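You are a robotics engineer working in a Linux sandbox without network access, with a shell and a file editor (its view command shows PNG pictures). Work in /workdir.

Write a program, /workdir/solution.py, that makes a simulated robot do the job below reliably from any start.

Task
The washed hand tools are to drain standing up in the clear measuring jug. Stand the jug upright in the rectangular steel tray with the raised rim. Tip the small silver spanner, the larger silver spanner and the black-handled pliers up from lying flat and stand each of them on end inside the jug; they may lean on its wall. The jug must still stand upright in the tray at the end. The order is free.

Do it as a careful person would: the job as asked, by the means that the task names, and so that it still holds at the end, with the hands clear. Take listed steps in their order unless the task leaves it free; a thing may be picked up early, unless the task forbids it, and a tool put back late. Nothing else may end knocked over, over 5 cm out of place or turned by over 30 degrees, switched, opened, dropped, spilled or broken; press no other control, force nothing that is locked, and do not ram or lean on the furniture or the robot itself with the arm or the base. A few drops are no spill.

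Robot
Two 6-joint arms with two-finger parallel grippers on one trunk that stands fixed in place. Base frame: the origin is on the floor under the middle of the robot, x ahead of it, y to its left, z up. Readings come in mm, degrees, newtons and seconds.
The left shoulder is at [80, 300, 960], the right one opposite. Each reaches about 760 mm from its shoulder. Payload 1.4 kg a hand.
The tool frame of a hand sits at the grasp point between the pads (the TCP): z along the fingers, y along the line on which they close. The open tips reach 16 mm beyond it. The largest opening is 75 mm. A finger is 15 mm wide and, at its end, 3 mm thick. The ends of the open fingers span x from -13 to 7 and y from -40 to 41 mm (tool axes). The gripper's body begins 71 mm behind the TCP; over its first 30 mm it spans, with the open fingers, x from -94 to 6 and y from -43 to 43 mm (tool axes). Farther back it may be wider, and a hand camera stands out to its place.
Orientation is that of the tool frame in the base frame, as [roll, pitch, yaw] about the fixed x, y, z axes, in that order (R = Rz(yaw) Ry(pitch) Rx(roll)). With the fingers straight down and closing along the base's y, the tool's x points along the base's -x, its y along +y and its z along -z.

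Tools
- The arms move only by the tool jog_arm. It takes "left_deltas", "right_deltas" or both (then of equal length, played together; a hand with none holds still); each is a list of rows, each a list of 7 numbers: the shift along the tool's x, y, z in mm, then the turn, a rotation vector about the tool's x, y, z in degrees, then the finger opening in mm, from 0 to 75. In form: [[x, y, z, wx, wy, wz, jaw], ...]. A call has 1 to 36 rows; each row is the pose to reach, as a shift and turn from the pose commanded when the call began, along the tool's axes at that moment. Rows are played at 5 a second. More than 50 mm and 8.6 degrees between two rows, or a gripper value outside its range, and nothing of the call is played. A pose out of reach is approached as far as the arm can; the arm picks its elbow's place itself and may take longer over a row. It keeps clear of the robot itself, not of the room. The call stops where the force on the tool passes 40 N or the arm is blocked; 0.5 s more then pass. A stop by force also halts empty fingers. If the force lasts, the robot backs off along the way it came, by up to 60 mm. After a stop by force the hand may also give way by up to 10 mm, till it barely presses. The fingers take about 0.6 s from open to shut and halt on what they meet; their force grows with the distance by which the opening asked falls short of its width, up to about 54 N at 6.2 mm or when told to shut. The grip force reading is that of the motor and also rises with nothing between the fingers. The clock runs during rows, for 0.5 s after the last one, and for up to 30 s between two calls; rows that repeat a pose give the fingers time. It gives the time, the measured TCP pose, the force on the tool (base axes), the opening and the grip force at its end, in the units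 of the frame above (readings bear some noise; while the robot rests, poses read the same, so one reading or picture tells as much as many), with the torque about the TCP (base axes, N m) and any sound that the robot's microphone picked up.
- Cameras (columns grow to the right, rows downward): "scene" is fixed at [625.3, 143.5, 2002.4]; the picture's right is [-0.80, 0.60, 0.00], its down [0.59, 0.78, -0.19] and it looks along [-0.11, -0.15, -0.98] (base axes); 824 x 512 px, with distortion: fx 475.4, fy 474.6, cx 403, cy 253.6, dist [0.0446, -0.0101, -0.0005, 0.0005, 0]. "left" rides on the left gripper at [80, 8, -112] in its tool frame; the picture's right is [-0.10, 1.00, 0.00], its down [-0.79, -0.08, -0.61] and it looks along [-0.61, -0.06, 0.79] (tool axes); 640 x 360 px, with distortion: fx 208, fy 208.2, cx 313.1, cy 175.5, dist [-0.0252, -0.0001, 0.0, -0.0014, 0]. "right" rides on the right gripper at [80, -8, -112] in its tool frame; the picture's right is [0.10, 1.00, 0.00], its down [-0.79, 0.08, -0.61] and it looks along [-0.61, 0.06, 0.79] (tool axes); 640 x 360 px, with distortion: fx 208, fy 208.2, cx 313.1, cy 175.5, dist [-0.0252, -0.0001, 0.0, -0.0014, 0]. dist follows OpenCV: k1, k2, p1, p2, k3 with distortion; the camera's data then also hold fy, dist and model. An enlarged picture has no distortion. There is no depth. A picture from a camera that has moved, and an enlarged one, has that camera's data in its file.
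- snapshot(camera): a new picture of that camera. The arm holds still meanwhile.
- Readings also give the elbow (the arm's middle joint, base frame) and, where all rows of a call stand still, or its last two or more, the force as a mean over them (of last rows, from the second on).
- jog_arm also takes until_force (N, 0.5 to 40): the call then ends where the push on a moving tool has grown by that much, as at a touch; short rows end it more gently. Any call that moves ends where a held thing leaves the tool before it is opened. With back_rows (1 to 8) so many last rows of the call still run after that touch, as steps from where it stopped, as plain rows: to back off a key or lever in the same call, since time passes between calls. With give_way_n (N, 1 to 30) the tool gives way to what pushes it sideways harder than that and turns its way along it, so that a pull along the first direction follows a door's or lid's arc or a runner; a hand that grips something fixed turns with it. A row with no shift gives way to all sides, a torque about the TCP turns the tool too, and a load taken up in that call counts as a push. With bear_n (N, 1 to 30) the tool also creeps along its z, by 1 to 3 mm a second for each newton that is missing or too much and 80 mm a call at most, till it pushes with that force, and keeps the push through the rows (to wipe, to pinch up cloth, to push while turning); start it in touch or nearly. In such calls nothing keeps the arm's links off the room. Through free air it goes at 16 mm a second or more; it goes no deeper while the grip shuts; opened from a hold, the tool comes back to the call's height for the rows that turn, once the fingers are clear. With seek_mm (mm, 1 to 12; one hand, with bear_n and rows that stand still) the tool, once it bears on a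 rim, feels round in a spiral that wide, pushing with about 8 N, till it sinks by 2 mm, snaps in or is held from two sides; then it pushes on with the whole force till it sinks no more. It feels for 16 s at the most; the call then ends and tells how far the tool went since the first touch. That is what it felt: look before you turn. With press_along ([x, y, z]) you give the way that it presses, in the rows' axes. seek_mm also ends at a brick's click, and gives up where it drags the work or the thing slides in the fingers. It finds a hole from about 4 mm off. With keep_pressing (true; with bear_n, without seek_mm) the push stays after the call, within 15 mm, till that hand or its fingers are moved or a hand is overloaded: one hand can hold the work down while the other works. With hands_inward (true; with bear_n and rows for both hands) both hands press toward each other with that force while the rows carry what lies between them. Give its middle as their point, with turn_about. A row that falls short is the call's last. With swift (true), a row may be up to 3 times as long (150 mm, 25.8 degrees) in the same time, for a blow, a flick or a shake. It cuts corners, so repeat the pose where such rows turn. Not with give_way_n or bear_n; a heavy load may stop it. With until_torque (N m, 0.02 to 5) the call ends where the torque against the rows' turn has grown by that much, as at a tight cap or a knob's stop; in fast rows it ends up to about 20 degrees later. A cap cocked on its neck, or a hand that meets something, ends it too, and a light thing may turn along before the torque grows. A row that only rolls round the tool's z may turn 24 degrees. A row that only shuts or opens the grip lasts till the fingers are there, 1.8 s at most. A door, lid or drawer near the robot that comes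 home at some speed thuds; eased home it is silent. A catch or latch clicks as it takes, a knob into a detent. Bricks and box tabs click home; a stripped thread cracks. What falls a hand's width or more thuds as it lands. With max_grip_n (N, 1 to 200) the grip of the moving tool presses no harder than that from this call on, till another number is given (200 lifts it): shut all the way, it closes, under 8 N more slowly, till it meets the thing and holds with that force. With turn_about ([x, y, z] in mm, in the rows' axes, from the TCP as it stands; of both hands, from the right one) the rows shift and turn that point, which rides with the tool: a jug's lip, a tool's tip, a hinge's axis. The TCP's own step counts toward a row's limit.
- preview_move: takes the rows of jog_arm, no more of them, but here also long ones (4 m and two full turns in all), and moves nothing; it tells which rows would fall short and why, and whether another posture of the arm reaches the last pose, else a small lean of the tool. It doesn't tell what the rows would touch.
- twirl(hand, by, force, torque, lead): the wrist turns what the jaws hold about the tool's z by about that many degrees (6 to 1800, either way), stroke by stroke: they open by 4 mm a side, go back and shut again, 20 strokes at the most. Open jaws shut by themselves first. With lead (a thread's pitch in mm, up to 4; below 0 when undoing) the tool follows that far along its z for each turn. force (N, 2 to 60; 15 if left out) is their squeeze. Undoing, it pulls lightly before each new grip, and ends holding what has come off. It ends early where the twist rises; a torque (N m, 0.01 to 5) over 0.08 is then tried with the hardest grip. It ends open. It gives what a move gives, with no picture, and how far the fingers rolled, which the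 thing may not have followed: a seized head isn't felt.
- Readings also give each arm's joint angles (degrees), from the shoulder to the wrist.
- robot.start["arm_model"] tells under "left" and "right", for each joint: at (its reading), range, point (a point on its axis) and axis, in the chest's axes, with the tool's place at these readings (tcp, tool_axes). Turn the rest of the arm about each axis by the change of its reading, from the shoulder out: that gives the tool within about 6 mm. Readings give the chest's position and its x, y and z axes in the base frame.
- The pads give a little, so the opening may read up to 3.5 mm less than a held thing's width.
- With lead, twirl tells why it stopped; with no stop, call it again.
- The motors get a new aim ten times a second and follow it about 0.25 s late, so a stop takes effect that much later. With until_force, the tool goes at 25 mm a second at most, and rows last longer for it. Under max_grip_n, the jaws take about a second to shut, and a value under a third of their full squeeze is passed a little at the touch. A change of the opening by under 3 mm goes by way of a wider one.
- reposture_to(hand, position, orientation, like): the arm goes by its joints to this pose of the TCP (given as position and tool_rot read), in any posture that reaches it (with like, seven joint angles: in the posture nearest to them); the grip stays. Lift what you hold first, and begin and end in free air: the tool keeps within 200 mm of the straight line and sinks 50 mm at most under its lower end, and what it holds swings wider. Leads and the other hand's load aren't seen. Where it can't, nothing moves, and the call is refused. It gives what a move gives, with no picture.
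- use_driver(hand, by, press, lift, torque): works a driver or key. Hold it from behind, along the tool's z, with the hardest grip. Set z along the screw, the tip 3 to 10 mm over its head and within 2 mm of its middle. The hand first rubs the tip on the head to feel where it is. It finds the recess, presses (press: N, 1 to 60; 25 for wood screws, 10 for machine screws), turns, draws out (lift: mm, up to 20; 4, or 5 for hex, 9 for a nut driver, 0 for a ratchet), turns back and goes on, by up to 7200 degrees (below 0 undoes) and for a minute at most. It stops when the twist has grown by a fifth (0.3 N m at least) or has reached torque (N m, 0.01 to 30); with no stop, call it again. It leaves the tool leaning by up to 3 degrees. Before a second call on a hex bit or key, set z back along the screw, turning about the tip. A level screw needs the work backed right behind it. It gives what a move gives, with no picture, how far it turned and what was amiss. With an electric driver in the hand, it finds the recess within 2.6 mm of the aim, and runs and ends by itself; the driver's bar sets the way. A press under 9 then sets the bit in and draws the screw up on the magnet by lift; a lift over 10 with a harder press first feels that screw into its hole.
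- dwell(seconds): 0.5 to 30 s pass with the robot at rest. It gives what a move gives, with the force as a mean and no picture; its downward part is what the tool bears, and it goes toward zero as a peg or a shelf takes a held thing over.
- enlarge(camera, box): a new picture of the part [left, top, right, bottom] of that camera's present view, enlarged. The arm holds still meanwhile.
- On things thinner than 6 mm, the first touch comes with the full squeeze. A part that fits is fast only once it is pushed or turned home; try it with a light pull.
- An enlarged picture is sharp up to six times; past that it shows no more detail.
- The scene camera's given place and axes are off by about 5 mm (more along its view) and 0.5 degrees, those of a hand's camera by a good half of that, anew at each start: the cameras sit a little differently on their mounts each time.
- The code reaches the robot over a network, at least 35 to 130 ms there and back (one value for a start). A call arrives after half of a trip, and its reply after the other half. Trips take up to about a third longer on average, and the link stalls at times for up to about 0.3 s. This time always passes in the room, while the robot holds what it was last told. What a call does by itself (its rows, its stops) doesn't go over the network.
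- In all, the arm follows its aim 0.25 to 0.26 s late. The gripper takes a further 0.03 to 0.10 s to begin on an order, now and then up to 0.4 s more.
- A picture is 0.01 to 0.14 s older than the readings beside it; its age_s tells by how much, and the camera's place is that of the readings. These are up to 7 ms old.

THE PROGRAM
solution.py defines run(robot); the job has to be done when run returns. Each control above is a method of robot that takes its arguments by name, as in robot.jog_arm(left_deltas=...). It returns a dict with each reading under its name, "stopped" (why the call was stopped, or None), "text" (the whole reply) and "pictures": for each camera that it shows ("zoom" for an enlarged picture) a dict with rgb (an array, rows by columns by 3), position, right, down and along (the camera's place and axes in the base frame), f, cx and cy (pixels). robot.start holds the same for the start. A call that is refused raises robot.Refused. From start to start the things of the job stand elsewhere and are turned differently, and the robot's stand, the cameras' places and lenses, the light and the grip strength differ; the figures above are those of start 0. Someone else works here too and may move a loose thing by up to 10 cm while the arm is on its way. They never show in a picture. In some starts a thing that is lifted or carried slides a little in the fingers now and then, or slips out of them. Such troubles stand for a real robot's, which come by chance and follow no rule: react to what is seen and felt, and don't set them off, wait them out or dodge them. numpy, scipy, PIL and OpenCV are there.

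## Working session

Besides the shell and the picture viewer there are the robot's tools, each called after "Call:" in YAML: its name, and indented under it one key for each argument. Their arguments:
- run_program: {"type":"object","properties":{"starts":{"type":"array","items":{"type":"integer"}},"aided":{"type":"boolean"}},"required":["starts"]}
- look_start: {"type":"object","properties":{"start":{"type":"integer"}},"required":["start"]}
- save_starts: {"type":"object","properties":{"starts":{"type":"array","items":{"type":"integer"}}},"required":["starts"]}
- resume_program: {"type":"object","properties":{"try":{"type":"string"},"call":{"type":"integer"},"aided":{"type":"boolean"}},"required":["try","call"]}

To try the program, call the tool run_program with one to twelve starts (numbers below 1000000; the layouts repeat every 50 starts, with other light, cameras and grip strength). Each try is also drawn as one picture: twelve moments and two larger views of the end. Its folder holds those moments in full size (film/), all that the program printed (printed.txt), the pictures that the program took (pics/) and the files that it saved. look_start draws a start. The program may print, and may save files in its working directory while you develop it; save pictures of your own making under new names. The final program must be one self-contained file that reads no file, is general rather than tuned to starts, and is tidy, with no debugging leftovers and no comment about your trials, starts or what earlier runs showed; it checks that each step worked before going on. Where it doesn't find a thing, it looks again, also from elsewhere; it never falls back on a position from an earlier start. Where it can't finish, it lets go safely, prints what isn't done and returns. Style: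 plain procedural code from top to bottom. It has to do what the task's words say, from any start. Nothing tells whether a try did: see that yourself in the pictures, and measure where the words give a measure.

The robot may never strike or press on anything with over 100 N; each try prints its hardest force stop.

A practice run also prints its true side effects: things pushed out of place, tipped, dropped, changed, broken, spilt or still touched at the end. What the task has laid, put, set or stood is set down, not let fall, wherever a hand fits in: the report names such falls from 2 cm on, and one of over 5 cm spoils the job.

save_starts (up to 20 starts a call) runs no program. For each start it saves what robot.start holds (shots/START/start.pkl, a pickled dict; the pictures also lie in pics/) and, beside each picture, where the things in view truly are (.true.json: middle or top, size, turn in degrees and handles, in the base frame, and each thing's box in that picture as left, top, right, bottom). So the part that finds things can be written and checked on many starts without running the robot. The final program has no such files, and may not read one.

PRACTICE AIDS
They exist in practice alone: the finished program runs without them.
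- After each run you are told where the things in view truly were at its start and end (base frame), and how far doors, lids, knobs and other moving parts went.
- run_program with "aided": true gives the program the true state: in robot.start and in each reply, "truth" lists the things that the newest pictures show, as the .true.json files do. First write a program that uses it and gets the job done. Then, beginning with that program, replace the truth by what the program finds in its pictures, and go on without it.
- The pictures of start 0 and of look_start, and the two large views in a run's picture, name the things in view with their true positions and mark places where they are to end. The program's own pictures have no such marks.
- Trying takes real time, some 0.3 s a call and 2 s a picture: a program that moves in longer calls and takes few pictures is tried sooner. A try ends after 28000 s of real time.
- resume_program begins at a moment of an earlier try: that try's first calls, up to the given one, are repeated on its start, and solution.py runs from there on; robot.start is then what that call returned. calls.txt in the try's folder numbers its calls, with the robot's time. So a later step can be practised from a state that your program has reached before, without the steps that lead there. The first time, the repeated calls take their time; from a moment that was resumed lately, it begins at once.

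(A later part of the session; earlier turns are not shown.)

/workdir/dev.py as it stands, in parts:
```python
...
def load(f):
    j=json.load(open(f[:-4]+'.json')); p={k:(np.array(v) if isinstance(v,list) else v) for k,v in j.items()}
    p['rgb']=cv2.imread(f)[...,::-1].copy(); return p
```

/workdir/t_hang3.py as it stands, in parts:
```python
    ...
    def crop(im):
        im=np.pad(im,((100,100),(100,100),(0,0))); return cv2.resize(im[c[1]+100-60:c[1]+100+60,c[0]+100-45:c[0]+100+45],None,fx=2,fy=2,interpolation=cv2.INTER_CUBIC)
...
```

Call:
run_program:
  starts: [45,46,47,48,49]

```text
start 45: the program ran to its end; ended at 401 s after 262 calls; force stops 0; side effects: none; picture: runs/062_start45/film.png
truly, at the start (base frame, mm): measuring jug middle [502.0, -328.0, 972.0], turned -152.0 degrees; drying tray top [503.0, 25.0, 901.0], turned 18.0 degrees; spanner middle [424.0, 419.0, 903.0], turned -83.0 degrees; oil jug top [515.0, -321.0, 904.0], turned -152.0 degrees; spanner middle [496.0, 437.0, 904.0], turned -81.0 degrees; circlip pliers middle [604.0, 389.0, 905.0], turned 83.0 degrees; spanners drawer middle [560.0, -300.0, 740.0], slid to 0.0 (shut 0.0, open 400.0); pliers handle middle [632.0, 367.0, 906.0], turned to -0.0 degrees (shut 0.0, open 14.0); drying tray middle [503.0, 25.0, 909.0], turned 18.0 degrees; bearings drawer middle [560.0, -300.0, 624.0], slid to 0.0 (shut 0.0, open 400.0); steel tongs middle [516.0, -636.0, 908.0], turned -90.0 degrees
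truly, at the end (base frame, mm): measuring jug middle [505.0, 6.0, 976.0], turned -99.0 degrees; drying tray top [503.0, 25.0, 901.0], turned 18.0 degrees; spanner middle [540.0, 20.0, 976.0], turned -5.0 degrees; spanner middle [523.0, 21.0, 984.0], turned -55.0 degrees; circlip pliers middle [506.0, 14.0, 988.0], turned 162.0 degrees; steel tongs middle [516.0, -636.0, 908.0], turned -90.0 degrees; inspection cover middle [500.0, 760.0, 904.0], turned -90.0 degrees
truly, parts that move: spanners drawer slides from 0 (shut) to 400 (open) mm: 0 at the start, 0 to 0 on the way, 0 at the end; pliers handle turns from 0 (shut) to 14 (open) degrees: -0 at the start, -0 to -0 on the way, -0 at the end; bearings drawer slides from 0 (shut) to 400 (open) mm: 0 at the start, 0 to 0 on the way, 0 at the end; bolted input shaft turns from 0 (shut) to 360 (open) degrees: 0 at the start, 0 to 0 on the way, 0 at the end; inner mounting bolt turns from 0 (shut) to 14283 (open) degrees: 0 at the start, 0 to 0 on the way, 0 at the end; bolt shank slides from 0 (shut) to 63 (open) mm: 0 at the start, 0 to 0 on the way, 0 at the end
The jug stands in the tray with all three tools in it.

start 46: the program ran to its end; ended at 498 s after 311 calls; force stops 1, the hardest at 40 N; side effects: none; picture: runs/062_start46/film.png
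truly, at the start (base frame, mm): measuring jug middle [603.0, -276.0, 972.0], turned 126.0 degrees; drying tray top [539.0, 15.0, 901.0], turned -6.0 degrees; spanner middle [405.0, 295.0, 903.0], turned 71.0 degrees; oil jug top [612.0, -288.0, 904.0], turned 126.0 degrees; spanner middle [530.0, 250.0, 904.0], turned -90.0 degrees; circlip pliers middle [623.0, 223.0, 905.0], turned 72.0 degrees; spanners drawer middle [560.0, -400.0, 740.0], slid to 0.0 (shut 0.0, open 400.0); pliers handle middle [646.0, 196.0, 906.0], turned to -0.0 degrees (shut 0.0, open 14.0); drying tray middle [539.0, 15.0, 909.0], turned -6.0 degrees; bearings drawer middle [560.0, -400.0, 624.0], slid to 0.0 (shut 0.0, open 400.0); inspection cover middle [500.0, 660.0, 904.0], turned -90.0 degrees
truly, at the end (base frame, mm): measuring jug middle [520.0, 3.0, 976.0], turned -172.0 degrees; drying tray top [539.0, 15.0, 901.0], turned -6.0 degrees; spanner middle [546.0, 6.0, 963.0], turned -68.0 degrees; spanner middle [542.0, -27.0, 991.0], turned 107.0 degrees; circlip pliers middle [539.0, -2.0, 986.0], turned 171.0 degrees; inspection cover middle [500.0, 660.0, 904.0], turned -90.0 degrees
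truly, parts that move: spanners drawer slides from 0 (shut) to 400 (open) mm: 0 at the start, 0 to 0 on the way, 0 at the end; pliers handle turns from 0 (shut) to 14 (open) degrees: -0 at the start, -0 to 6.1 on the way, 2.5 at the end; bearings drawer slides from 0 (shut) to 400 (open) mm: 0 at the start, 0 to 0 on the way, 0 at the end; bolted input shaft turns from 0 (shut) to 360 (open) degrees: 0 at the start, 0 to 0 on the way, 0 at the end; bolt shank slides from 0 (shut) to 63 (open) mm: 0 at the start, 0 to 0 on the way, 0 at the end; hosed input shaft turns from 0 (shut) to 360 (open) degrees: -0 at the start, -0 to -0 on the way, -0 at the end; gauge lifter slides from 0 (shut) to 20 (open) mm: -0 at the start, -0 to -0 on the way, -0 at the end; inner mounting bolt turns from 0 (shut) to 14283 (open) degrees: 0 at the start, 0 to 0 on the way, 0 at the end
Looking again: the fingers missed the pliers.
Looking again: the pliers slipped out of the fingers.
The jug stands in the tray with all three tools in it.

start 47: the program ran to its end; ended at 695 s after 454 calls; force stops 0; side effects: none; picture: runs/062_start47/film.png
truly, at the start (base frame, mm): measuring jug middle [576.0, -279.0, 972.0], turned -38.0 degrees; drying tray top [472.0, -17.0, 901.0], turned -28.0 degrees; spanner middle [385.0, 307.0, 903.0], turned 88.0 degrees; oil jug top [564.0, -270.0, 904.0], turned -38.0 degrees; spanner middle [480.0, 300.0, 904.0], turned -90.0 degrees; circlip pliers middle [565.0, 319.0, 905.0], turned -79.0 degrees; pliers handle middle [532.0, 332.0, 906.0], turned to -0.0 degrees (shut 0.0, open 14.0); steel tongs middle [466.0, -686.0, 908.0], turned -90.0 degrees; drying tray middle [472.0, -17.0, 909.0], turned -28.0 degrees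; spanners drawer middle [510.0, -350.0, 740.0], slid to 0.0 (shut 0.0, open 400.0); neutral switch middle [689.0, 104.0, 910.0], turned -135.0 degrees; pump drive gear middle [711.0, 154.0, 907.0], turned -96.0 degrees
truly, at the end (base frame, mm): measuring jug middle [487.0, -31.0, 976.0], turned -35.0 degrees; drying tray top [472.0, -17.0, 901.0], turned -28.0 degrees; spanner middle [506.0, -35.0, 975.0], turned 105.0 degrees; oil jug top [475.0, -23.0, 908.0], turned -35.0 degrees; spanner middle [509.0, -28.0, 992.0], turned -29.0 degrees; circlip pliers middle [474.0, -40.0, 988.0], turned 175.0 degrees; steel tongs middle [466.0, -686.0, 908.0], turned -90.0 degrees; inspection cover middle [450.0, 710.0, 904.0], turned -90.0 degrees
truly, parts that move: pliers handle turns from 0 (shut) to 14 (open) degrees: -0 at the start, -0 to 2.8 on the way, 0 at the end; spanners drawer slides from 0 (shut) to 400 (open) mm: 0 at the start, 0 to 0 on the way, 0 at the end; bolted input shaft turns from 0 (shut) to 360 (open) degrees: 0 at the start, 0 to 0 on the way, 0 at the end; bolt shank slides from 0 (shut) to 63 (open) mm: 0 at the start, 0 to 0 on the way, 0 at the end; bearings drawer slides from 0 (shut) to 400 (open) mm: 0 at the start, 0 to 0 on the way, 0 at the end; bolt shank slides from 0 (shut) to 42 (open) mm: 0 at the start, 0 to 0 on the way, 0 at the end; outer mounting bolt turns from 0 (shut) to 9474 (open) degrees: 0 at the start, 0 to 0 on the way, 0 at the end; hosed input shaft turns from 0 (shut) to 360 (open) degrees: -0 at the start, -0 to -0 on the way, -0 at the end
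Looking again: the jug is no longer where it was seen.
The jug stands in the tray with all three tools in it.

start 48: the program ran to its end; ended at 578 s after 368 calls; force stops 0; side effects: none; picture: runs/062_start48/film.png
truly, at the start (base frame, mm): measuring jug middle [581.0, -211.0, 972.0], turned 65.0 degrees; drying tray top [518.0, 100.0, 901.0], turned -45.0 degrees; spanner middle [428.0, 402.0, 903.0], turned 33.0 degrees; oil jug top [575.0, -224.0, 904.0], turned 65.0 degrees; spanner middle [530.0, 400.0, 904.0], turned -90.0 degrees; circlip pliers middle [600.0, 400.0, 905.0], turned -90.0 degrees; pliers handle middle [570.0, 419.0, 906.0], turned to -0.0 degrees (shut 0.0, open 14.0); drying tray middle [518.0, 100.0, 909.0], turned -45.0 degrees; spanners drawer middle [560.0, -250.0, 740.0], slid to 0.0 (shut 0.0, open 400.0); steel tongs middle [516.0, -586.0, 908.0], turned -90.0 degrees; bearings drawer middle [560.0, -250.0, 624.0], slid to 0.0 (shut 0.0, open 400.0); neutral switch middle [739.0, 204.0, 910.0], turned -135.0 degrees; steel parts dish middle [730.0, -430.0, 921.0], turned -90.0 degrees
truly, at the end (base frame, mm): measuring jug middle [530.0, 126.0, 976.0], turned 59.0 degrees; drying tray top [518.0, 100.0, 901.0], turned -45.0 degrees; spanner middle [542.0, 132.0, 974.0], turned 39.0 degrees; oil jug top [523.0, 113.0, 908.0], turned 59.0 degrees; spanner middle [560.0, 95.0, 994.0], turned -24.0 degrees; circlip pliers middle [529.0, 111.0, 986.0], turned -147.0 degrees; steel tongs middle [516.0, -586.0, 908.0], turned -90.0 degrees
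truly, parts that move: pliers handle turns from 0 (shut) to 14 (open) degrees: -0 at the start, -0 to 2.9 on the way, -0 at the end; spanners drawer slides from 0 (shut) to 400 (open) mm: 0 at the start, 0 to 0 on the way, 0 at the end; bearings drawer slides from 0 (shut) to 400 (open) mm: 0 at the start, 0 to 0 on the way, 0 at the end; bolted input shaft turns from 0 (shut) to 360 (open) degrees: 0 at the start, 0 to 0 on the way, 0 at the end; bolt shank slides from 0 (shut) to 42 (open) mm: 0 at the start, 0 to 0 on the way, 0 at the end; outer mounting bolt turns from 0 (shut) to 9474 (open) degrees: 0 at the start, 0 to 0 on the way, 0 at the end; inner mounting bolt turns from 0 (shut) to 14283 (open) degrees: 0 at the start, 0 to 0 on the way, 0 at the end; bolt shank slides from 0 (shut) to 63 (open) mm: 0 at the start, 0 to 0 on the way, 0 at the end
Looking again: the small spanner slipped out of the fingers.
The jug stands in the tray with all three tools in it.

start 49: the program ran to its end; ended at 514 s after 333 calls; force stops 0; side effects: none; picture: runs/062_start49/film.png
truly, at the start (base frame, mm): measuring jug middle [505.0, -375.0, 972.0], turned 37.0 degrees; drying tray top [561.0, 72.0, 901.0], turned 179.0 degrees; spanner middle [431.0, 366.0, 903.0], turned -121.0 degrees; oil jug top [493.0, -384.0, 904.0], turned 37.0 degrees; spanner middle [517.0, 358.0, 904.0], turned 93.0 degrees; circlip pliers middle [617.0, 332.0, 905.0], turned 107.0 degrees; steel tongs middle [516.0, -636.0, 908.0], turned -90.0 degrees; drying tray middle [561.0, 72.0, 909.0], turned 179.0 degrees; spanners drawer middle [560.0, -300.0, 740.0], slid to 0.0 (shut 0.0, open 400.0); pliers handle middle [651.0, 323.0, 906.0], turned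 to -0.0 degrees (shut 0.0, open 14.0); bearings drawer middle [560.0, -300.0, 624.0], slid to 0.0 (shut 0.0, open 400.0)
truly, at the end (base frame, mm): measuring jug middle [576.0, 77.0, 976.0], turned 35.0 degrees; drying tray top [561.0, 72.0, 901.0], turned 179.0 degrees; spanner middle [602.0, 64.0, 977.0], turned 12.0 degrees; oil jug top [564.0, 69.0, 908.0], turned 35.0 degrees; spanner middle [578.0, 56.0, 985.0], turned 102.0 degrees; circlip pliers middle [564.0, 59.0, 989.0], turned 178.0 degrees; steel tongs middle [516.0, -636.0, 908.0], turned -90.0 degrees
truly, parts that move: spanners drawer slides from 0 (shut) to 400 (open) mm: 0 at the start, 0 to 0 on the way, 0 at the end; pliers handle turns from 0 (shut) to 14 (open) degrees: -0 at the start, -0 to 6.3 on the way, 3.5 at the end; bearings drawer slides from 0 (shut) to 400 (open) mm: 0 at the start, 0 to 0 on the way, 0 at the end; bolted input shaft turns from 0 (shut) to 360 (open) degrees: 0 at the start, 0 to 0 on the way, 0 at the end; heater dial turns from 0 (shut) to 90 (open) degrees: 0 at the start, 0 to 0 on the way, 0 at the end; bolt shank slides from 0 (shut) to 63 (open) mm: 0 at the start, 0 to 0 on the way, 0 at the end
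The jug stands in the tray with all three tools in it.
```

```bash
cd /workdir && ls runs/062_start46/pics | tail -8 && grep -n "TRAY_HALF\|JUG_" solution.py | head -20 && cat > t_final.py <<'E'
import glob,sys,json
from PIL import Image, ImageDraw
import numpy as np
runs=sorted(sum((glob.glob(f'runs/{p}*') for p in sys.argv[1:]),[]))
W=400
out=Image.new('RGB',(W*5,W*((len(runs)+4)//5)))
for i,r in enumerate(runs):
    zs=sorted(glob.glob(r+'/pics/*zoom*.png'))
    print(r,[z.split('/')[-1] for z in zs[-6:]])
E
python t_final.py 061 062
```

```text
347_zoom.json
347_zoom.png
348_zoom.json
348_zoom.png
349_zoom.json
349_zoom.png
350_zoom.json
350_zoom.png
79:JUG_HEIGHT, JUG_RIM, JUG_BASE = 145.0, 59.0, 49.7
80:JUG_FLOOR = 4.0
81:TRAY_HALF, TRAY_HEIGHT, TRAY_FLOOR = np.array([119.0, 89.0]), 18.0, 4.0
141:    corners = [arc(*(signs * (TRAY_HALF - 12)), 12, TRAY_HEIGHT - 1, 90 * i, 90 * i + 90)
153:    curves = [(arc(0, 0, JUG_RIM, JUG_HEIGHT - 1, -135, 135), 1), (polyline(spout, JUG_HEIGHT - 1), 1.5),
154:              (arc(0, 0, JUG_BASE, 3), 0.7), (arc(0, 0, 45, JUG_FLOOR), 0.3)]
161:        reach = JUG_BASE + (JUG_RIM - JUG_BASE) * eye[2] / JUG_HEIGHT
164:            flank = np.array([[JUG_BASE, 0, 5], [JUG_RIM - 2, 0, 120]])
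294:    layers = np.where(points[:, 2] > 100, JUG_HEIGHT - 3, np.where(points[:, 2] > 15, TRAY_HEIGHT, 4))
524:    radius = np.interp(p[:, 2], [0, JUG_HEIGHT], [JUG_BASE, JUG_RIM])
525:    wall = np.hypot(np.hypot(p[:, 0], p[:, 1]) - radius, np.maximum(p[:, 2] - JUG_HEIGHT, 0))
533:    aside = box_distance(p[:, :2], 2 - TRAY_HALF, TRAY_HALF - 2)
744:        travel(robot, world, arm, true_pose(arm, PARKED), BENCH + JUG_HEIGHT)
780:    height = JUG_HEIGHT / 2 if name == "jug" else 0
798:            if slack(arm, pose) > 4 and open_space(world, apply(pose, hand_points(75)), BENCH + JUG_HEIGHT, TOOLS) > 25:
808:        if pose is not None and travel(robot, world, arm, pose, floor=BENCH + JUG_HEIGHT, opening=75):
824:    return bool((np.abs(middle[:2]) < TRAY_HALF - JUG_BASE - 12).all())
836:    if "jug" in things and np.linalg.norm(points[:, :2] - things["jug"]["place"][:2], axis=1).min() < JUG_BASE - 12:
917:    body = np.vstack([arc(0, 0, JUG_BASE, 0), arc(0, 0, JUG_RIM, JUG_HEIGHT)])
1064:JUG_LIFT, PINCH_OPENING = 44.0, 50.0
runs/061_start40 ['420_zoom.png', '421_zoom.png', '422_zoom.png', '423_zoom.png', '424_zoom.png', '425_zoom.png']
runs/061_start41 ['385_zoom.png', '386_zoom.png', '387_zoom.png', '388_zoom.png', '389_zoom.png', '390_zoom.png']
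runs/061_start42 ['289_zoom.png', '290_zoom.png', '291_zoom.png', '292_zoom.png', '293_zoom.png', '294_zoom.png']
runs/061_start43 ['347_zoom.png', '348_zoom.png', '349_zoom.png', '350_zoom.png', '351_zoom.png', '352_zoom.png']
runs/061_start44 ['340_zoom.png', '341_zoom.png', '342_zoom.png', '343_zoom.png', '344_zoom.png', '345_zoom.png']
runs/062_start45 ['294_zoom.png', '295_zoom.png', '296_zoom.png', '297_zoom.png', '298_zoom.png', '299_zoom.png']
runs/062_start46 ['345_zoom.png', '346_zoom.png', '347_zoom.png', '348_zoom.png', '349_zoom.png', '350_zoom.png']
runs/062_start47 ['494_zoom.png', '495_zoom.png', '497_zoom.png', '498_zoom.png', '499_zoom.png', '500_zoom.png']
runs/062_start48 ['407_zoom.png', '408_zoom.png', '409_zoom.png', '411_zoom.png', '412_zoom.png', '413_zoom.png']
runs/062_start49 ['370_zoom.png', '371_zoom.png', '372_zoom.png', '373_zoom.png', '374_zoom.png', '375_zoom.png']
```

```bash
cd /workdir && cat src/p5*
```

```text
# ---------------------------------------------------------------- looking at the bench

LEAST_FIT = {"tray": 0.6, "jug": 0.44, "large spanner": 0.54, "small spanner": 0.56, "pliers": 0.5}
IN_TRAY_FAINTNESS = 0.68
LEAST_CROSSWISE_FIT = {"large spanner": 0.42, "small spanner": 0.42, "pliers": 0.19}


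def zoom(robot, world, point, width):
    """An enlarged scene picture round a point, about so many mm wide."""
    scene = world["scene"]
    size = np.array(scene["rgb"].shape[1::-1], float)
    half = size / 2 * min(1, width * scene["f"] / ((point - scene["position"]) @ scene["along"]) / size[0])
    middle = np.clip(project(scene, point), half, size - half)
    return robot.enlarge(camera="scene", box=[int(v) for v in (*(middle - half), *(middle + half))])["pictures"]["zoom"]


def zoom_on(robot, world, name, place):
    height = JUG_HEIGHT / 2 if name == "jug" else 0
    return zoom(robot, world, on_bench(place)[0] + height * UP, {"tray": 480, "jug": 400}.get(name, 330))


def hand_picture(robot, arm):
    """A new picture of the hand's camera, with the camera given in the tool frame."""
    hand = arm["hand"]
    picture = robot.snapshot(camera=hand)["pictures"][hand]
    return hand_view(picture, hand, read_joints(arm), grip_width(arm))


def viewpoint(world, arm, target, roll):
    """A pose above the height of the jug from which the hand's camera looks at the target."""
    heading = azimuth(target - arm_base(arm["hand"]))
    for distance in (190, 230, 270, 320, 380):
        for pitch in range(165, 110, -5):
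            R = rot_z(heading - 0.2 * roll) @ rot_y(pitch) @ rot_z(roll)
            pose = target - R @ [25, 0, distance], R
            if slack(arm, pose) > 4 and open_space(world, apply(pose, hand_points(75)), BENCH + JUG_HEIGHT, TOOLS) > 25:
                return pose
    return None


def views_of(robot, world, arm, targets):
    """Hand camera pictures of these (point, roll) pairs."""
    views = []
    for target, roll in targets:
        pose = viewpoint(world, arm, target, roll)
        if pose is not None and travel(robot, world, arm, pose, floor=BENCH + JUG_HEIGHT, opening=75):
            views.append(hand_picture(robot, arm))
    park(robot, world, arm)
    return views


def least_fit(world, name):
    """The fit at which a thing counts as found; tools standing in the jug hide some of its edges."""
    return LEAST_FIT[name] * (1 - 0.08 * len(world["standing"]) if name == "jug" else 1)


def fits_in_tray(world, place):
    """Whether the jug, at this place, stands inside the tray's rim."""
    if "tray" not in world["things"]:
        return False
    middle = apply(inverse(on_bench(world["things"]["tray"]["place"])), on_bench(place)[0])
    return bool((np.abs(middle[:2]) < TRAY_HALF - JUG_BASE - 12).all())


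def impossible(world, name, place, flipped):
    """Whether a thing here would be off the bench or in another thing, or the filled jug far from the tray."""
    if world["edge seen"] and place[0] < world["edge"] - 5:
        return True
    things, points = world["things"], apply(on_bench(place), shape_of(name, flipped)[0][::8])
    if name == "jug" and world["standing"] and "tray" in things:
        return np.linalg.norm(place[:2] - things["tray"]["place"][:2]) > 150
    if name not in TOOLS:
        return False
    if "jug" in things and np.linalg.norm(points[:, :2] - things["jug"]["place"][:2], axis=1).min() < JUG_BASE - 12:
        return True
    others = [other for other in TOOLS if other != name and other in things]
    return np.mean([clearance(world, point[None], others) < 3 for point in points]) > 0.5


def has_ends(picture, name, place, flipped):
    """Whether a tool's crosswise edges show too; any long straight thing would match the others."""
    points, tangents, weights = shape_of(name, flipped)
    fits = (match(picture, (scale * points, tangents, weights * tangents[:, 1] ** 2), on_bench(place), 1)
            for scale in np.linspace(0.98, 1.02, 5))
    return name not in TOOLS or max(fits) > LEAST_CROSSWISE_FIT[name]


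def best_find(world, name, pictures, closer_look, fields):
    """The thing where the pictures suggest it and a closer look bears it out, or None.

    The clear jug may be faint against the bright tray, but nothing else there resembles it. A place counts for less
    once a hand has neither seen nor felt the thing there.
    """
    faces = (False, True) if name in TOOLS else (False,)
    guesses = [(score, place, flipped) for flipped in faces
               for score, place in search(pictures, name, flipped, 12, fields)]
    guesses = sorted((g for g in guesses if not impossible(world, name, *g[1:])), key=lambda g: -g[0])
    best = None
    for score, place, flipped in guesses[:10]:
        least = least_fit(world, name) * (IN_TRAY_FAINTNESS if name == "jug" and fits_in_tray(world, place) else 1)
        if score > 0.5 * least and (best is None or score > best["fit"] - 0.22):
            picture = closer_look(place)
            fit, place = refine(picture, name, place, flipped)
            fit -= 0.1 * sum(np.linalg.norm((place - empty)[:2]) < 30 for empty in world["empty places"])
            if fit > (best["fit"] if best else least) and has_ends(picture, name, place, flipped):
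                best = {"place": place, "flipped": flipped, "fit": fit, "doubts": 0}
    return best


def find_edge(world, tiles):
    """Notes the bench's front edge: the last long line across the view in front of the middles of the things."""
    front = min(thing["place"][0] for thing in world["things"].values())
    field = plan_field(tiles, BENCH).real
    middle = len(field) // 2
    lines = -np.median(field[middle - 200:middle + 200].reshape(8, 50, -1).mean(1), axis=0)
    xs = AREA[0, 0] + CELL * np.arange(len(lines))
    lines[xs > front] = 0
    peaks = (lines > max(0.15, 0.35 * lines.max())) & (lines >= np.roll(lines, 1)) & (lines >= np.roll(lines, -1))
    world["edge"], world["edge seen"] = (float(xs[peaks].max()), True) if peaks.any() else (front - 30, False)


def missing(world):
    return [name for name in LEAST_FIT if name not in world["things"] and name not in world["standing"]]


def find_again(picture, name, thing):
    """How well and where a thing fits round its last place; one that fits there as before needs no wider search."""
    finds = [refine(picture, name, thing["place"], thing["flipped"])]
    if finds[0][0] < thing["fit"] - 0.06 or np.abs(finds[0][1] - thing["place"]).max() > 2:
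        finds += [refine(picture, name, thing["place"], thing["flipped"], reach, draws)
                  for reach, draws in (((5, 5, 4), 300), ((16, 16, 12), 2500))]
    return max(finds, key=lambda found: found[0])


def survey(robot, world):
    """Brings the places of the things up to date from the scene camera; drops those not seen."""
    things, tiles, fields = world["things"], [], {}
    for name, thing in list(things.items()):
        fit, place = find_again(zoom_on(robot, world, name, thing["place"]), name, thing)
        unmoved = np.abs(place - thing["place"]).max() < 2
        if fit > (0.75 if unmoved else 1) * max(least_fit(world, name), thing["fit"] - 0.1 if name in TOOLS else 0):
            thing.update(place=place, doubts=thing["doubts"] if unmoved else 0)
        else:
            del things[name]
    for name in missing(world):
        tiles = tiles or [zoom(robot, world, np.array([560, y, BENCH]), 820) for y in (-400, -130, 130, 400)]
        found = best_find(world, name, tiles, lambda place: zoom_on(robot, world, name, place), fields)
        if found:
            things[name] = found
            if not world["edge seen"]:
                find_edge(world, tiles)


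def jug_mask(picture, place):
    body = np.vstack([arc(0, 0, JUG_BASE, 0), arc(0, 0, JUG_RIM, JUG_HEIGHT)])
    return covered(picture, [apply(on_bench(place), body)])


def look_around(robot, world, arms):
    """Looks through the hands' cameras for the things that the scene camera does not show."""
    if not missing(world):
        return
    spots, pictures = [(110, 440), (240, 380), (110, 260), (240, 190), (90, 40), (230, 10)], []
    for hand, arm in arms.items():
        targets = [(np.array([world["edge"] + x, SIDE[hand] * y, BENCH]), 0) for x, y in spots]
        pictures += [moved_picture(view, true_pose(arm, view["q"])) for view in views_of(robot, world, arm, targets)]
    if world["standing"] and "jug" in world["things"]:
        for picture in pictures:
            picture["hidden"] |= jug_mask(picture, world["things"]["jug"]["place"])
    for name in missing(world):
        finds = [best_find(world, name, [picture], lambda place: picture, {}) for picture in pictures]
        if any(finds):
            world["things"][name] = max(filter(None, finds), key=lambda found: found["fit"])


def calibrate_hand(robot, world, arm):
    """Calibrates a hand on the tray and the tools, with other views again where the fit is poor."""
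    side = SIDE[arm["hand"]]
    for rolls in ((-80, 0, 80), (-50, 30, 100), (-100, -25, 55)):
        if "tray" not in world["things"]:
            break
        before = {name: thing["place"] for name, thing in world["things"].items() if name != "jug"}
        targets = [(on_bench(before["tray"])[0], roll) for roll in rolls]
        spanners = [on_bench(before[name])[0] for name in TOOLS[:2] if name in before]
        targets += [(point, roll) for point, roll in zip(spanners, (95, -95)) if point[1] * side > 0]
        views = views_of(robot, world, arm, targets)
        survey(robot, world)
        still = {name: thing for name, thing in world["things"].items()
                 if name in before and np.linalg.norm(thing["place"][:2] - before[name][:2]) < 8}
        if "tray" in still and len(views) >= 2 and calibrate(arm, views, still)[1] > 0.3:
            return True
    return False


def doubted_before(thing):
    """Notes a doubt about a thing's place; True where an earlier doubt has proved groundless."""
    thing["doubts"] += 1
    return thing["doubts"] > 1


def still_there(robot, world, arm, name):
    """Whether the scene camera, looking past the arm, still shows the jug or the tray in its place."""
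    thing, pose = world["things"][name], hand_pose(arm)
    wrist = apply(pose, -TCP) + arc(0, 0, 60, 0)
    elbow = np.array(arm["reply"][arm["hand"] + "_elbow"]) + arc(0, 0, 60, 0)
    bodies = [apply(pose, body) for body in (*gripper_bodies(arm["jaw"]), MOTORS, CAMERA)]
    picture = zoom_on(robot, world, name, thing["place"])
    picture.update({"hidden": covered(picture, bodies + [np.vstack([wrist, elbow, bodies[3]])]), "least seen": 0.3})
    fit = refine(picture, name, thing["place"], reach=(1, 1, 1))[0]
    return fit > 0.55 * least_fit(world, name) or doubted_before(thing)


def seen_from_hand(robot, arm, name, thing, pose):
    """How well the hand's camera finds a lying tool, and the pose at it as a steep enough view corrects it."""
    picture, shape = placed_picture(robot, arm), shape_of(name, thing["flipped"])

    def varied(x):
        return shifted(on_bench(thing["place"] + x[:3]), x[3] * UP)

    x, fit = best_fit(lambda x, spread: match(picture, shape, varied(x), spread), (6, 6, 1.5, 7), (4, 2, 1), 900)
    seen = chain(varied(x), chain(inverse(on_bench(thing["place"])), pose))
    sight = unit(apply(seen, [0, 0, 16]) - picture["position"])
    return fit, shifted(seen, -x[3] * sight / sight[2]) if sight[2] < -0.8 else pose


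def side_viewpoint(world, arm, heading, keep_off):
    """A pose from which the hand's camera looks over the jug, square to a heading and away from a point; or None."""
    jug = on_bench(world["things"]["jug"]["place"])[0]
    for aside in (0, 15, -15, 30, -30, 45, -45):
        for distance in (360, 410, 320):
            for pitch, roll in ((pitch, roll) for roll in (0, 15, -15, 30, -30) for pitch in (125, 135, 115, 145)):
                R = rot_z(heading - 90 * SIDE[arm["hand"]] + aside) @ rot_y(pitch) @ rot_z(roll)
                pose = jug - R @ [45, -200 * R[2, 1], distance], R
                points = apply(pose, hand_points(75))
                apart = min(np.linalg.norm((points - point)[:, :2], axis=1).min() for point in (keep_off, MAST))
                if apart > 180 and slack(arm, pose) > 4 and open_space(world, points, BENCH + 80, all_but()) > 40:
                    return pose
    return None


def placed_picture(robot, arm):
    """A new picture of the hand's camera, with the camera given in the base frame."""
    return moved_picture(hand_picture(robot, arm), hand_pose(arm))


def novelty(empty, picture, usable):
    """How surely each pixel shows something that the same camera's empty view does not, from 0 to 1."""
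    old, new = (cv2.GaussianBlur(np.log(p["rgb"].astype(np.float32) + 12), (0, 0), 0.7) for p in (empty, picture))
    for _ in range(3):
        slopes, change = np.stack(np.gradient((old + new).mean(2) / 2)[::-1], -1), (new - old).mean(2)
        still = usable & (np.abs(change) < 0.3)
        creep = np.linalg.lstsq(slopes[still], -change[still], rcond=None)[0]
        old = cv2.warpAffine(old, np.c_[np.eye(2), creep], old.shape[1::-1], flags=cv2.INTER_CUBIC,
                             borderMode=cv2.BORDER_REPLICATE)
    change = new - old - np.median((new - old)[usable], axis=0)
    size = np.maximum(np.abs(change.mean(2)), 1.5 * np.ptp(change, axis=2))
    texture = cv2.GaussianBlur(np.hypot(*np.gradient(old.mean(2))), (0, 0), 1.5)
    return size ** 2 / (size ** 2 + (0.08 + 2.5 * texture) ** 2)


def hanging_grip(empty, picture, arm, name, thing, grip):
    """How well two side views, without and with the held tool, show it; and the grip as the tool has turned."""
    hand, lying, pivot = hand_pose(arm), inverse(grip["pose"]), np.array([0, 0, 14.0])
    hidden = picture["hidden"] | covered(picture, [apply(hand, body) for body in (*gripper_bodies(10), MOTORS, CAMERA)])
    nearby = covered(picture, [hand[0] + 170 * np.vstack([np.eye(3), -np.eye(3)])]) & ~hidden
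    if not nearby.any():
        return 0.0, grip
    new = novelty(empty, picture, nearby) * ~hidden
    narrow = {spread: cv2.GaussianBlur(new, (0, 0), spread) - cv2.GaussianBlur(new, (0, 0), 8) for spread in (2, 0.8)}
    points = shape_of(name, thing["flipped"])[0][::2]
    points = points[np.linalg.norm(apply(lying, points) - pivot, axis=1) > 25]

    def turned(x):
        R = rot_y(-x[0]) @ turn((grip["roll"] + x[1]) * lying[1][:, 0])
        return chain((pivot - R @ pivot, R), lying)

    def score(x, spread):
        seen = apply(chain(hand, turned(x)), points) + x[2] * picture["right"] + x[3] * picture["down"]
        return map_coordinates(narrow[spread], project(picture, seen)[:, ::-1].T, order=1).mean()

    x, fit = best_fit(score, (16, 4, 6, 4), (2, 0.8), 3000, 0.004)
    return fit, {**grip, "pose": inverse(turned(x))}


def newly_lying(robot, world, name, before, after):
    """The tool where it lies flat in the second of two pictures but not in the first, or None."""
    found = best_find(world, name, [after], lambda place: zoom_on(robot, world, name, place), {})
    if found and refine(before, name, found["place"], found["flipped"])[0] < 0.65 * found["fit"]:
        return found
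    return None


def change_in_jug(before, after, place):
    """The area of the jug, in square mm, that looks different in two pictures of the same view."""
    changed = np.abs(cv2.GaussianBlur(log_grey(after) - log_grey(before), (0, 0), 2)) > 0.15
    pixel = np.linalg.norm(on_bench(place)[0] - before["position"]) / before["f"]
    return (changed & jug_mask(before, place)).sum() * pixel ** 2
```

```bash
cd /workdir && cat runs/062_start46/pics/350_zoom.json | head -c 600; echo; cat > t_final.py <<'E'
import glob,sys,json
from PIL import Image, ImageDraw
import numpy as np
ends={40:((489,45,-80),(483,49,-66)),41:((614,-29,-98),(640,-52,108)),42:((501,37,-96),(513,67,21)),43:((544,-57,-97),(544,-40,-167)),44:((590,77,-35),(558,85,22)),
45:((505,6,-99),(503,25,18)),46:((520,3,-172),(539,15,-6)),47:((487,-31,-35),(472,-17,-28)),48:((530,126,59),(518,100,-45)),49:((576,77,35),(561,72,179))}
runs=sorted(sum((glob.glob(f'runs/{p}*') for p in sys.argv[1:]),[]))
W=360
out=Image.new('RGB',(W*5,W*((len(runs)+4)//5)))
for i,r in enumerate(runs):
    s=int(r.split('start')[1])
    j,t=ends[s]
    c=np.array(j[:2])-15*np.array([np.cos(np.radians(j[2])),np.sin(np.radians(j[2]))])
    a=np.radians(t[2]); d=c-t[:2]
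    print(s,'jug axis in tray frame',np.round([d@[np.cos(a),np.sin(a)],d@[-np.sin(a),np.cos(a)]]))
    z=sorted(glob.glob(r+'/pics/*zoom*.png'))[-1]
    im=Image.open(z).convert('RGB'); w,h=im.size
    im=im.crop(((w-h)//2,0,(w+h)//2,h)).resize((W,W))
    ImageDraw.Draw(im).text((4,4),str(s),fill=(255,255,0))
    out.paste(im,(W*(i%5),W*(i//5)))
out.save('pics/final_ends.png')
E
python t_final.py 061 062
```

```text
{"position": [910.7, -494.7, 1661.6], "right": [0.7049, 0.7093, 0.0], "down": [0.5228, -0.5196, -0.6758], "along": [-0.4793, 0.4764, -0.7371], "f": 1922.3, "cx": 219.4, "cy": 251.9, "age_s": 0.042}
40 jug axis in tray frame [-8.  7.]
41 jug axis in tray frame [43. 11.]
42 jug axis in tray frame [-15. -10.]
43 jug axis in tray frame [-1.  2.]
44 jug axis in tray frame [19. -7.]
45 jug axis in tray frame [ 3. -5.]
46 jug axis in tray frame [ -3. -10.]
47 jug axis in tray frame [ 5. -3.]
48 jug axis in tray frame [-6. 12.]
49 jug axis in tray frame [-3.  4.]
```

View /workdir/pics/final_ends.png

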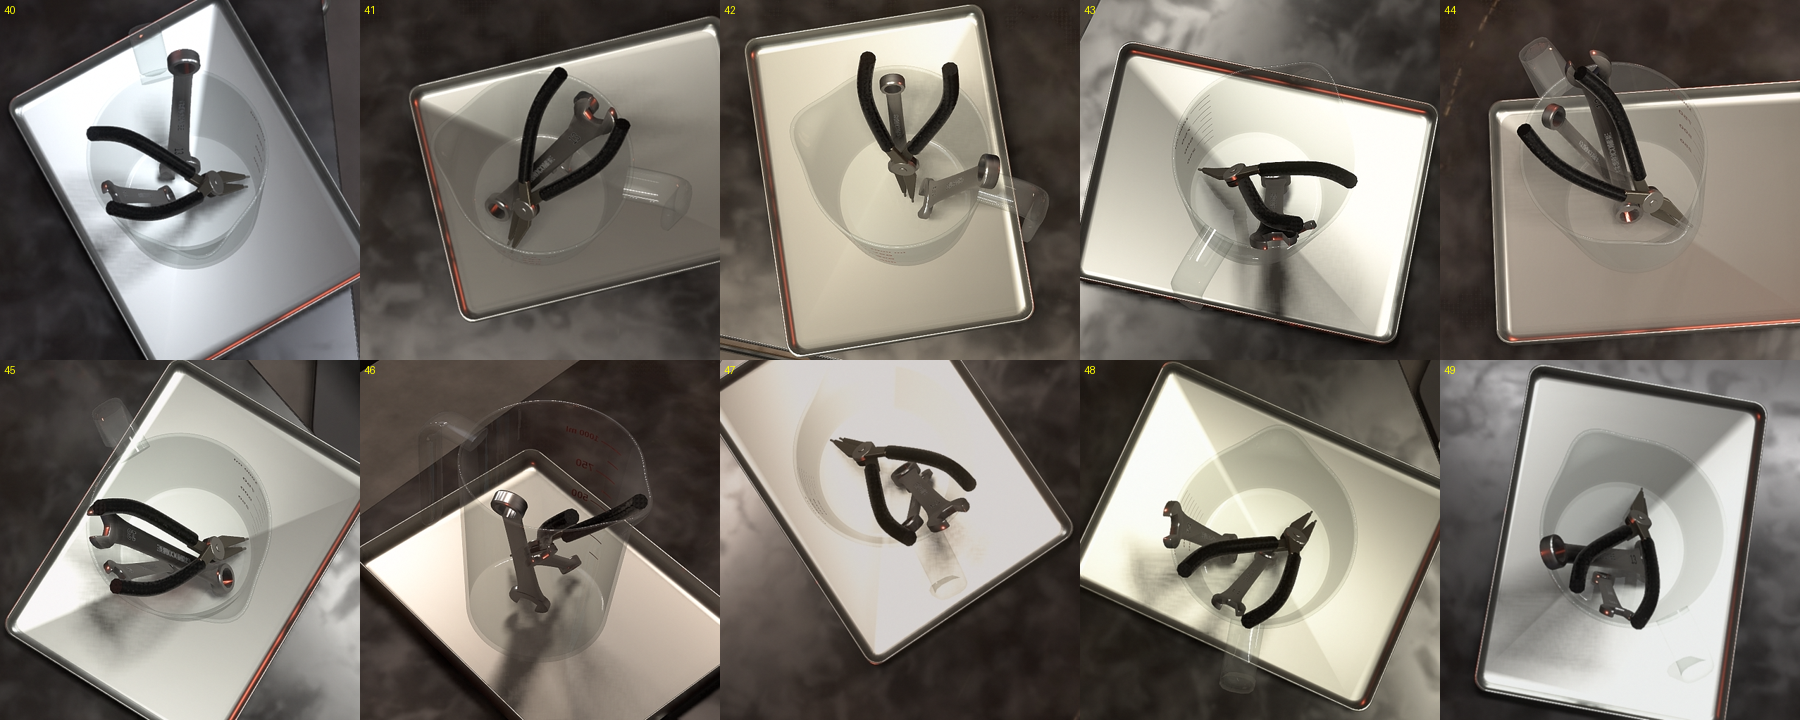

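```bash
cd /workdir && head -5 runs/062_start46/calls.txt | cut -c1-200; grep -n -i "stop\|force" runs/062_start46/calls.txt | cut -c1-160 | head; python - <<'E'
import glob,json
import numpy as np
for z in sorted(glob.glob('runs/062_start46/pics/*.json')):
    d=json.load(open(z))
    n=z.split('/')[-1][:-5]
    print(n,int(d['f']),end=' | ')
E
```

```text
1 1.4 s jog_arm
2 3.0 s reposture_to
3 4.5 s jog_arm
4 6.1 s reposture_to
5 6.2 s enlarge
000_left 208 | 000_right 208 | 000_scene 485 | 006_zoom 782 | 007_zoom 909 | 008_zoom 1031 | 009_zoom 1162 | 010_zoom 1664 | 011_zoom 1675 | 012_zoom 1687 | 013_zoom 1687 | 014_zoom 1551 | 015_zoom 2757 | 016_zoom 2757 | 017_zoom 2953 | 019_zoom 2583 | 020_zoom 2583 | 021_zoom 2299 | 022_zoom 2320 | 023_zoom 2583 | 024_zoom 2320 | 028_right 208 | 031_right 208 | 033_right 208 | 037_zoom 1676 | 038_zoom 1550 | 039_zoom 2755 | 040_zoom 2953 | 041_zoom 2583 | 044_left 208 | 046_left 208 | 049_left 208 | 051_left 208 | 056_left 208 | 060_zoom 1676 | 061_zoom 1550 | 062_zoom 2755 | 063_zoom 2953 | 064_zoom 2583 | 067_zoom 1550 | 075_zoom 1664 | 094_zoom 1664 | 095_zoom 1892 | 096_zoom 2755 | 097_zoom 2953 | 098_zoom 2583 | 099_zoom 1070 | 104_right 208 | 107_left 208 | 123_zoom 1922 | 124_right 208 | 157_zoom 1070 | 158_zoom 2277 | 159_zoom 2277 | 160_zoom 2292 | 161_zoom 2291 | 162_zoom 2297 | 163_zoom 2503 | 164_zoom 2318 | 165_zoom 2477 | 166_zoom 2405 | 167_zoom 2320 | 168_zoom 1664 | 169_zoom 1922 | 170_zoom 2755 | 171_zoom 2583 | 172_zoom 1066 | 176_right 208 | 178_left 208 | 194_zoom 1922 | 195_right 208 | 225_zoom 1066 | 226_zoom 2277 | 227_zoom 2303 | 228_zoom 2299 | 229_zoom 2277 | 230_zoom 2501 | 231_zoom 2618 | 232_zoom 2501 | 233_zoom 2407 | 234_zoom 2636 | 235_zoom 2407 | 236_zoom 1664 | 237_zoom 1922 | 238_zoom 2583 |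 239_zoom 1066 | 244_right 208 | 247_left 208 | 257_zoom 1664 | 258_zoom 1922 | 259_zoom 2583 | 263_left 208 | 282_zoom 1664 | 283_zoom 1922 | 284_zoom 2583 | 285_zoom 1066 | 290_right 208 | 293_left 208 | 308_zoom 1922 | 309_right 208 | 338_zoom 1066 | 339_zoom 2299 | 340_zoom 2405 | 341_zoom 2318 | 342_zoom 2405 | 343_zoom 2428 | 344_zoom 2361 | 345_zoom 2320 | 346_zoom 2341 | 347_zoom 2320 | 348_zoom 2430 | 349_zoom 1664 | 350_zoom 1922 | 
```

```bash
cd /workdir; cat devwrap.py | head -80; cat dev_solution.py | head -40
```

```text
"""dev logging around main's functions"""
import sys,time,pickle,builtins,functools
sys.path.insert(0,'/workdir')
import numpy as np, main
np.set_printoptions(precision=1,suppress=True,linewidth=220)
def log(*a):
    with open('log.txt','a') as f: builtins.print(*a,file=f)
def short(x,d=0):
    if isinstance(x,(float,np.floating)): return f'{x:.2f}'
    if isinstance(x,np.ndarray): return str(x).replace('  ',' ') if x.size<=7 else '.'
    if isinstance(x,dict):
        if 'rgb' in x: return 'pic'
        if 'things' in x: return ''
        if 'hand' in x: return x['hand']
        if 'tilt' in x: return f"grip(a{x['tilt']} b{x['roll']} {x['pose'][0]})"
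        return '{'+','.join(f'{k}:{short(v)}' for k,v in x.items())+'}'
    if isinstance(x,(tuple,list)): return '('+','.join(short(v) for v in x[:6])+')' if len(x)<7 else '..'
    if isinstance(x,(str,int,bool,np.bool_,np.integer)) or x is None: return str(x)
    return ''
def trace(*names):
    for n in names:
        if not hasattr(main,n): continue
        def w(*a,_f=getattr(main,n),_n=n,**k):
            t=time.process_time(); r=_f(*a,**k)
            if _n=='calibrate': log('CAL',a[0]['hand'],a[0]['offsets'],a[0]['shift'],short(r)); return r
            log(f'{_n}({" ".join(filter(None,map(short,a)))[:150]}) -> {short(r)[:260]} [{time.process_time()-t:.1f}s]'); return r
        setattr(main,n,w)
def truth(r):
    o={}
    for x in r.get('truth',[]):
        n={'measuring jug':'jug','circlip pliers':'pliers','drying tray':'tray'}.get(x['name'])
        if x['name']=='spanner': n='small' if max(x['size'])<160 else 'large'
        if n and 'centre' in x: o[n]=x
    return o
def tshort(r): return ' '.join(f"{k}{[int(v) for v in x['centre']]}y{x['yaw']:.0f}t{x['tilt']}z{int(x['foot_top_z'][0])}".replace(' ','') for k,x in truth(r).items())
class Robot:
    def __init__(s,r,keep=False): s.r=r; s.start=r.start; s.Refused=r.Refused; s.n=0; s.arms={}; s.pics=[]; s.keep=keep
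    def __getattr__(s,name):
        f=getattr(s.r,name)
        def w(**k):
            r=f(**k); s.n+=1; s.last=r
            if name=='jog_arm':
                h='left' if 'left_deltas' in k else 'right'; rows=k[h+'_deltas']; e=''
                a=s.arms.get(h)
                if a and a['aim'] is not None:
                    row=np.array(rows[-1]); p,R=main.chain(main.forward(h,a['aim']),(row[:3],main.turn(row[3:6])))
                    pm,Rm=np.array(r[h+'_position']),main.Rotation.from_euler('xyz',r[h+'_tool_rot'],degrees=True).as_matrix(); e=f"err {pm-p} {main.turn_vector(Rm@R.T)} at {main.hand_pose({**a,'reply':r})[0]}".replace('  ',' ')
                log(f"  #{s.n} t{r['clock']} {h[0]} n{len(rows)} {e} F{r[h+'_force']} w{r[h+'_grip_width']}/{rows[-1][6]:.0f} g{r[h+'_gripper_force']}",r['stopped'] or '',*[(kk,v) for kk,v in r.items() if 'reach' in kk or 'sound' in kk or 'hear' in kk])
            elif name in('snapshot','enlarge'):
                log(f'  #{s.n} {name} {k.get("camera")}',tshort(r))
            else: log(f'  #{s.n} {name}',r['stopped'] or '')
            return r
        return w
def wrap(robot):
    R=Robot(robot); f=main.new_arm
    def na(h): R.arms[h]=f(h); return R.arms[h]
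    main.new_arm=na
    return R
def inhand():
    f=main.stand_in_jug; g=main.lower_into_jug; S={}
    def report(tag):
        robot,world,arm,name,grip=S['a'][:5]
        main.zoom_on(robot,world,'jug',world['things']['jug']['place']); T=truth(robot.last); k=name.split()[0]
        if k not in T or 'jug' not in T: return
        P=main.chain(main.hand_pose(arm),main.inverse(grip['pose'])); x=T[k]; j=T['jug']; th=world['things'][name]
        jt=np.array(j['centre'])[:2]-14*main.rot_z(j['yaw'])[:2,0]; je=world['things']['jug']['place'][:2]
        c=main.apply(P,[0,(18 if k=='pliers' else 0)*(-1 if th['flipped'] else 1),4]); out=main.hand_pose(arm)[1][:,2]*[1,1,0]; out=main.unit(out)
        e=np.r_[np.array(x['centre'])[:2]-jt-(c[:2]-je),x['centre'][2]-c[2]]
        up=P[1]@main.unit(grip['top']-grip['foot']); lean=np.degrees(np.arcsin(up@out)); tp=np.degrees(np.arccos(P[1][2,2])); tt=180-x['tilt'] if th['flipped'] and k=='pliers' else x['tilt']
        foot=main.apply(P,grip['foot'])
        log(f"INHAND {tag} {k} a{grip['tilt']} b{grip['roll']} x{grip['pose'][0][0]:.0f} F{int(th['flipped'])} lean {lean:.0f} tilt pred {tp:.0f} true {x['tilt']} centre err out {e@out:.0f} side {e@np.cross(main.UP,out):.0f} z {e[2]:.0f} foot {(foot[:2]-je)@out[:2]:.0f} az {main.azimuth(out):.0f}")
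    def f2(*a): S['a']=a; return f(*a)
    def g2(*a):
        report('top'); r=g(*a); report('low'); return r
    main.stand_in_jug=f2; main.lower_into_jug=g2
import sys
sys.path.insert(0,'/workdir')
import devwrap, main
devwrap.trace('refine','find_edge','calibrate','calibrate_hand','plan_jug','move_jug','lower_to_touch','survey','plan_pick','plan_relay','plan_passing','plan_rake','pick_up','lay_down','rake','stand_in_jug','touch_bench','seen_from_hand','still_there','change_in_jug','lower_into_jug','put_in_jug','look_around','carry_jug','best_find')
import collect; collect.install()
def run(robot):
    main.run(devwrap.wrap(robot))
```

```bash
cd /workdir && python - <<'E'
from PIL import Image, ImageDraw
r='runs/062_start46/pics/'
names=['123_zoom','124_right','169_zoom','237_zoom','258_zoom','283_zoom','308_zoom','350_zoom']
out=Image.new('RGB',(1800,900))
for i,n in enumerate(names):
    im=Image.open(r+n+'.png').convert('RGB'); w,h=im.size
    im=im.crop(((w-h)//2,0,(w+h)//2,h)).resize((450,450)); ImageDraw.Draw(im).text((4,4),n,fill=(255,255,0))
    out.paste(im,(450*(i%4),450*(i//4)))
out.save('pics/s46_seq.png')
E
```

```text
(no output)
```

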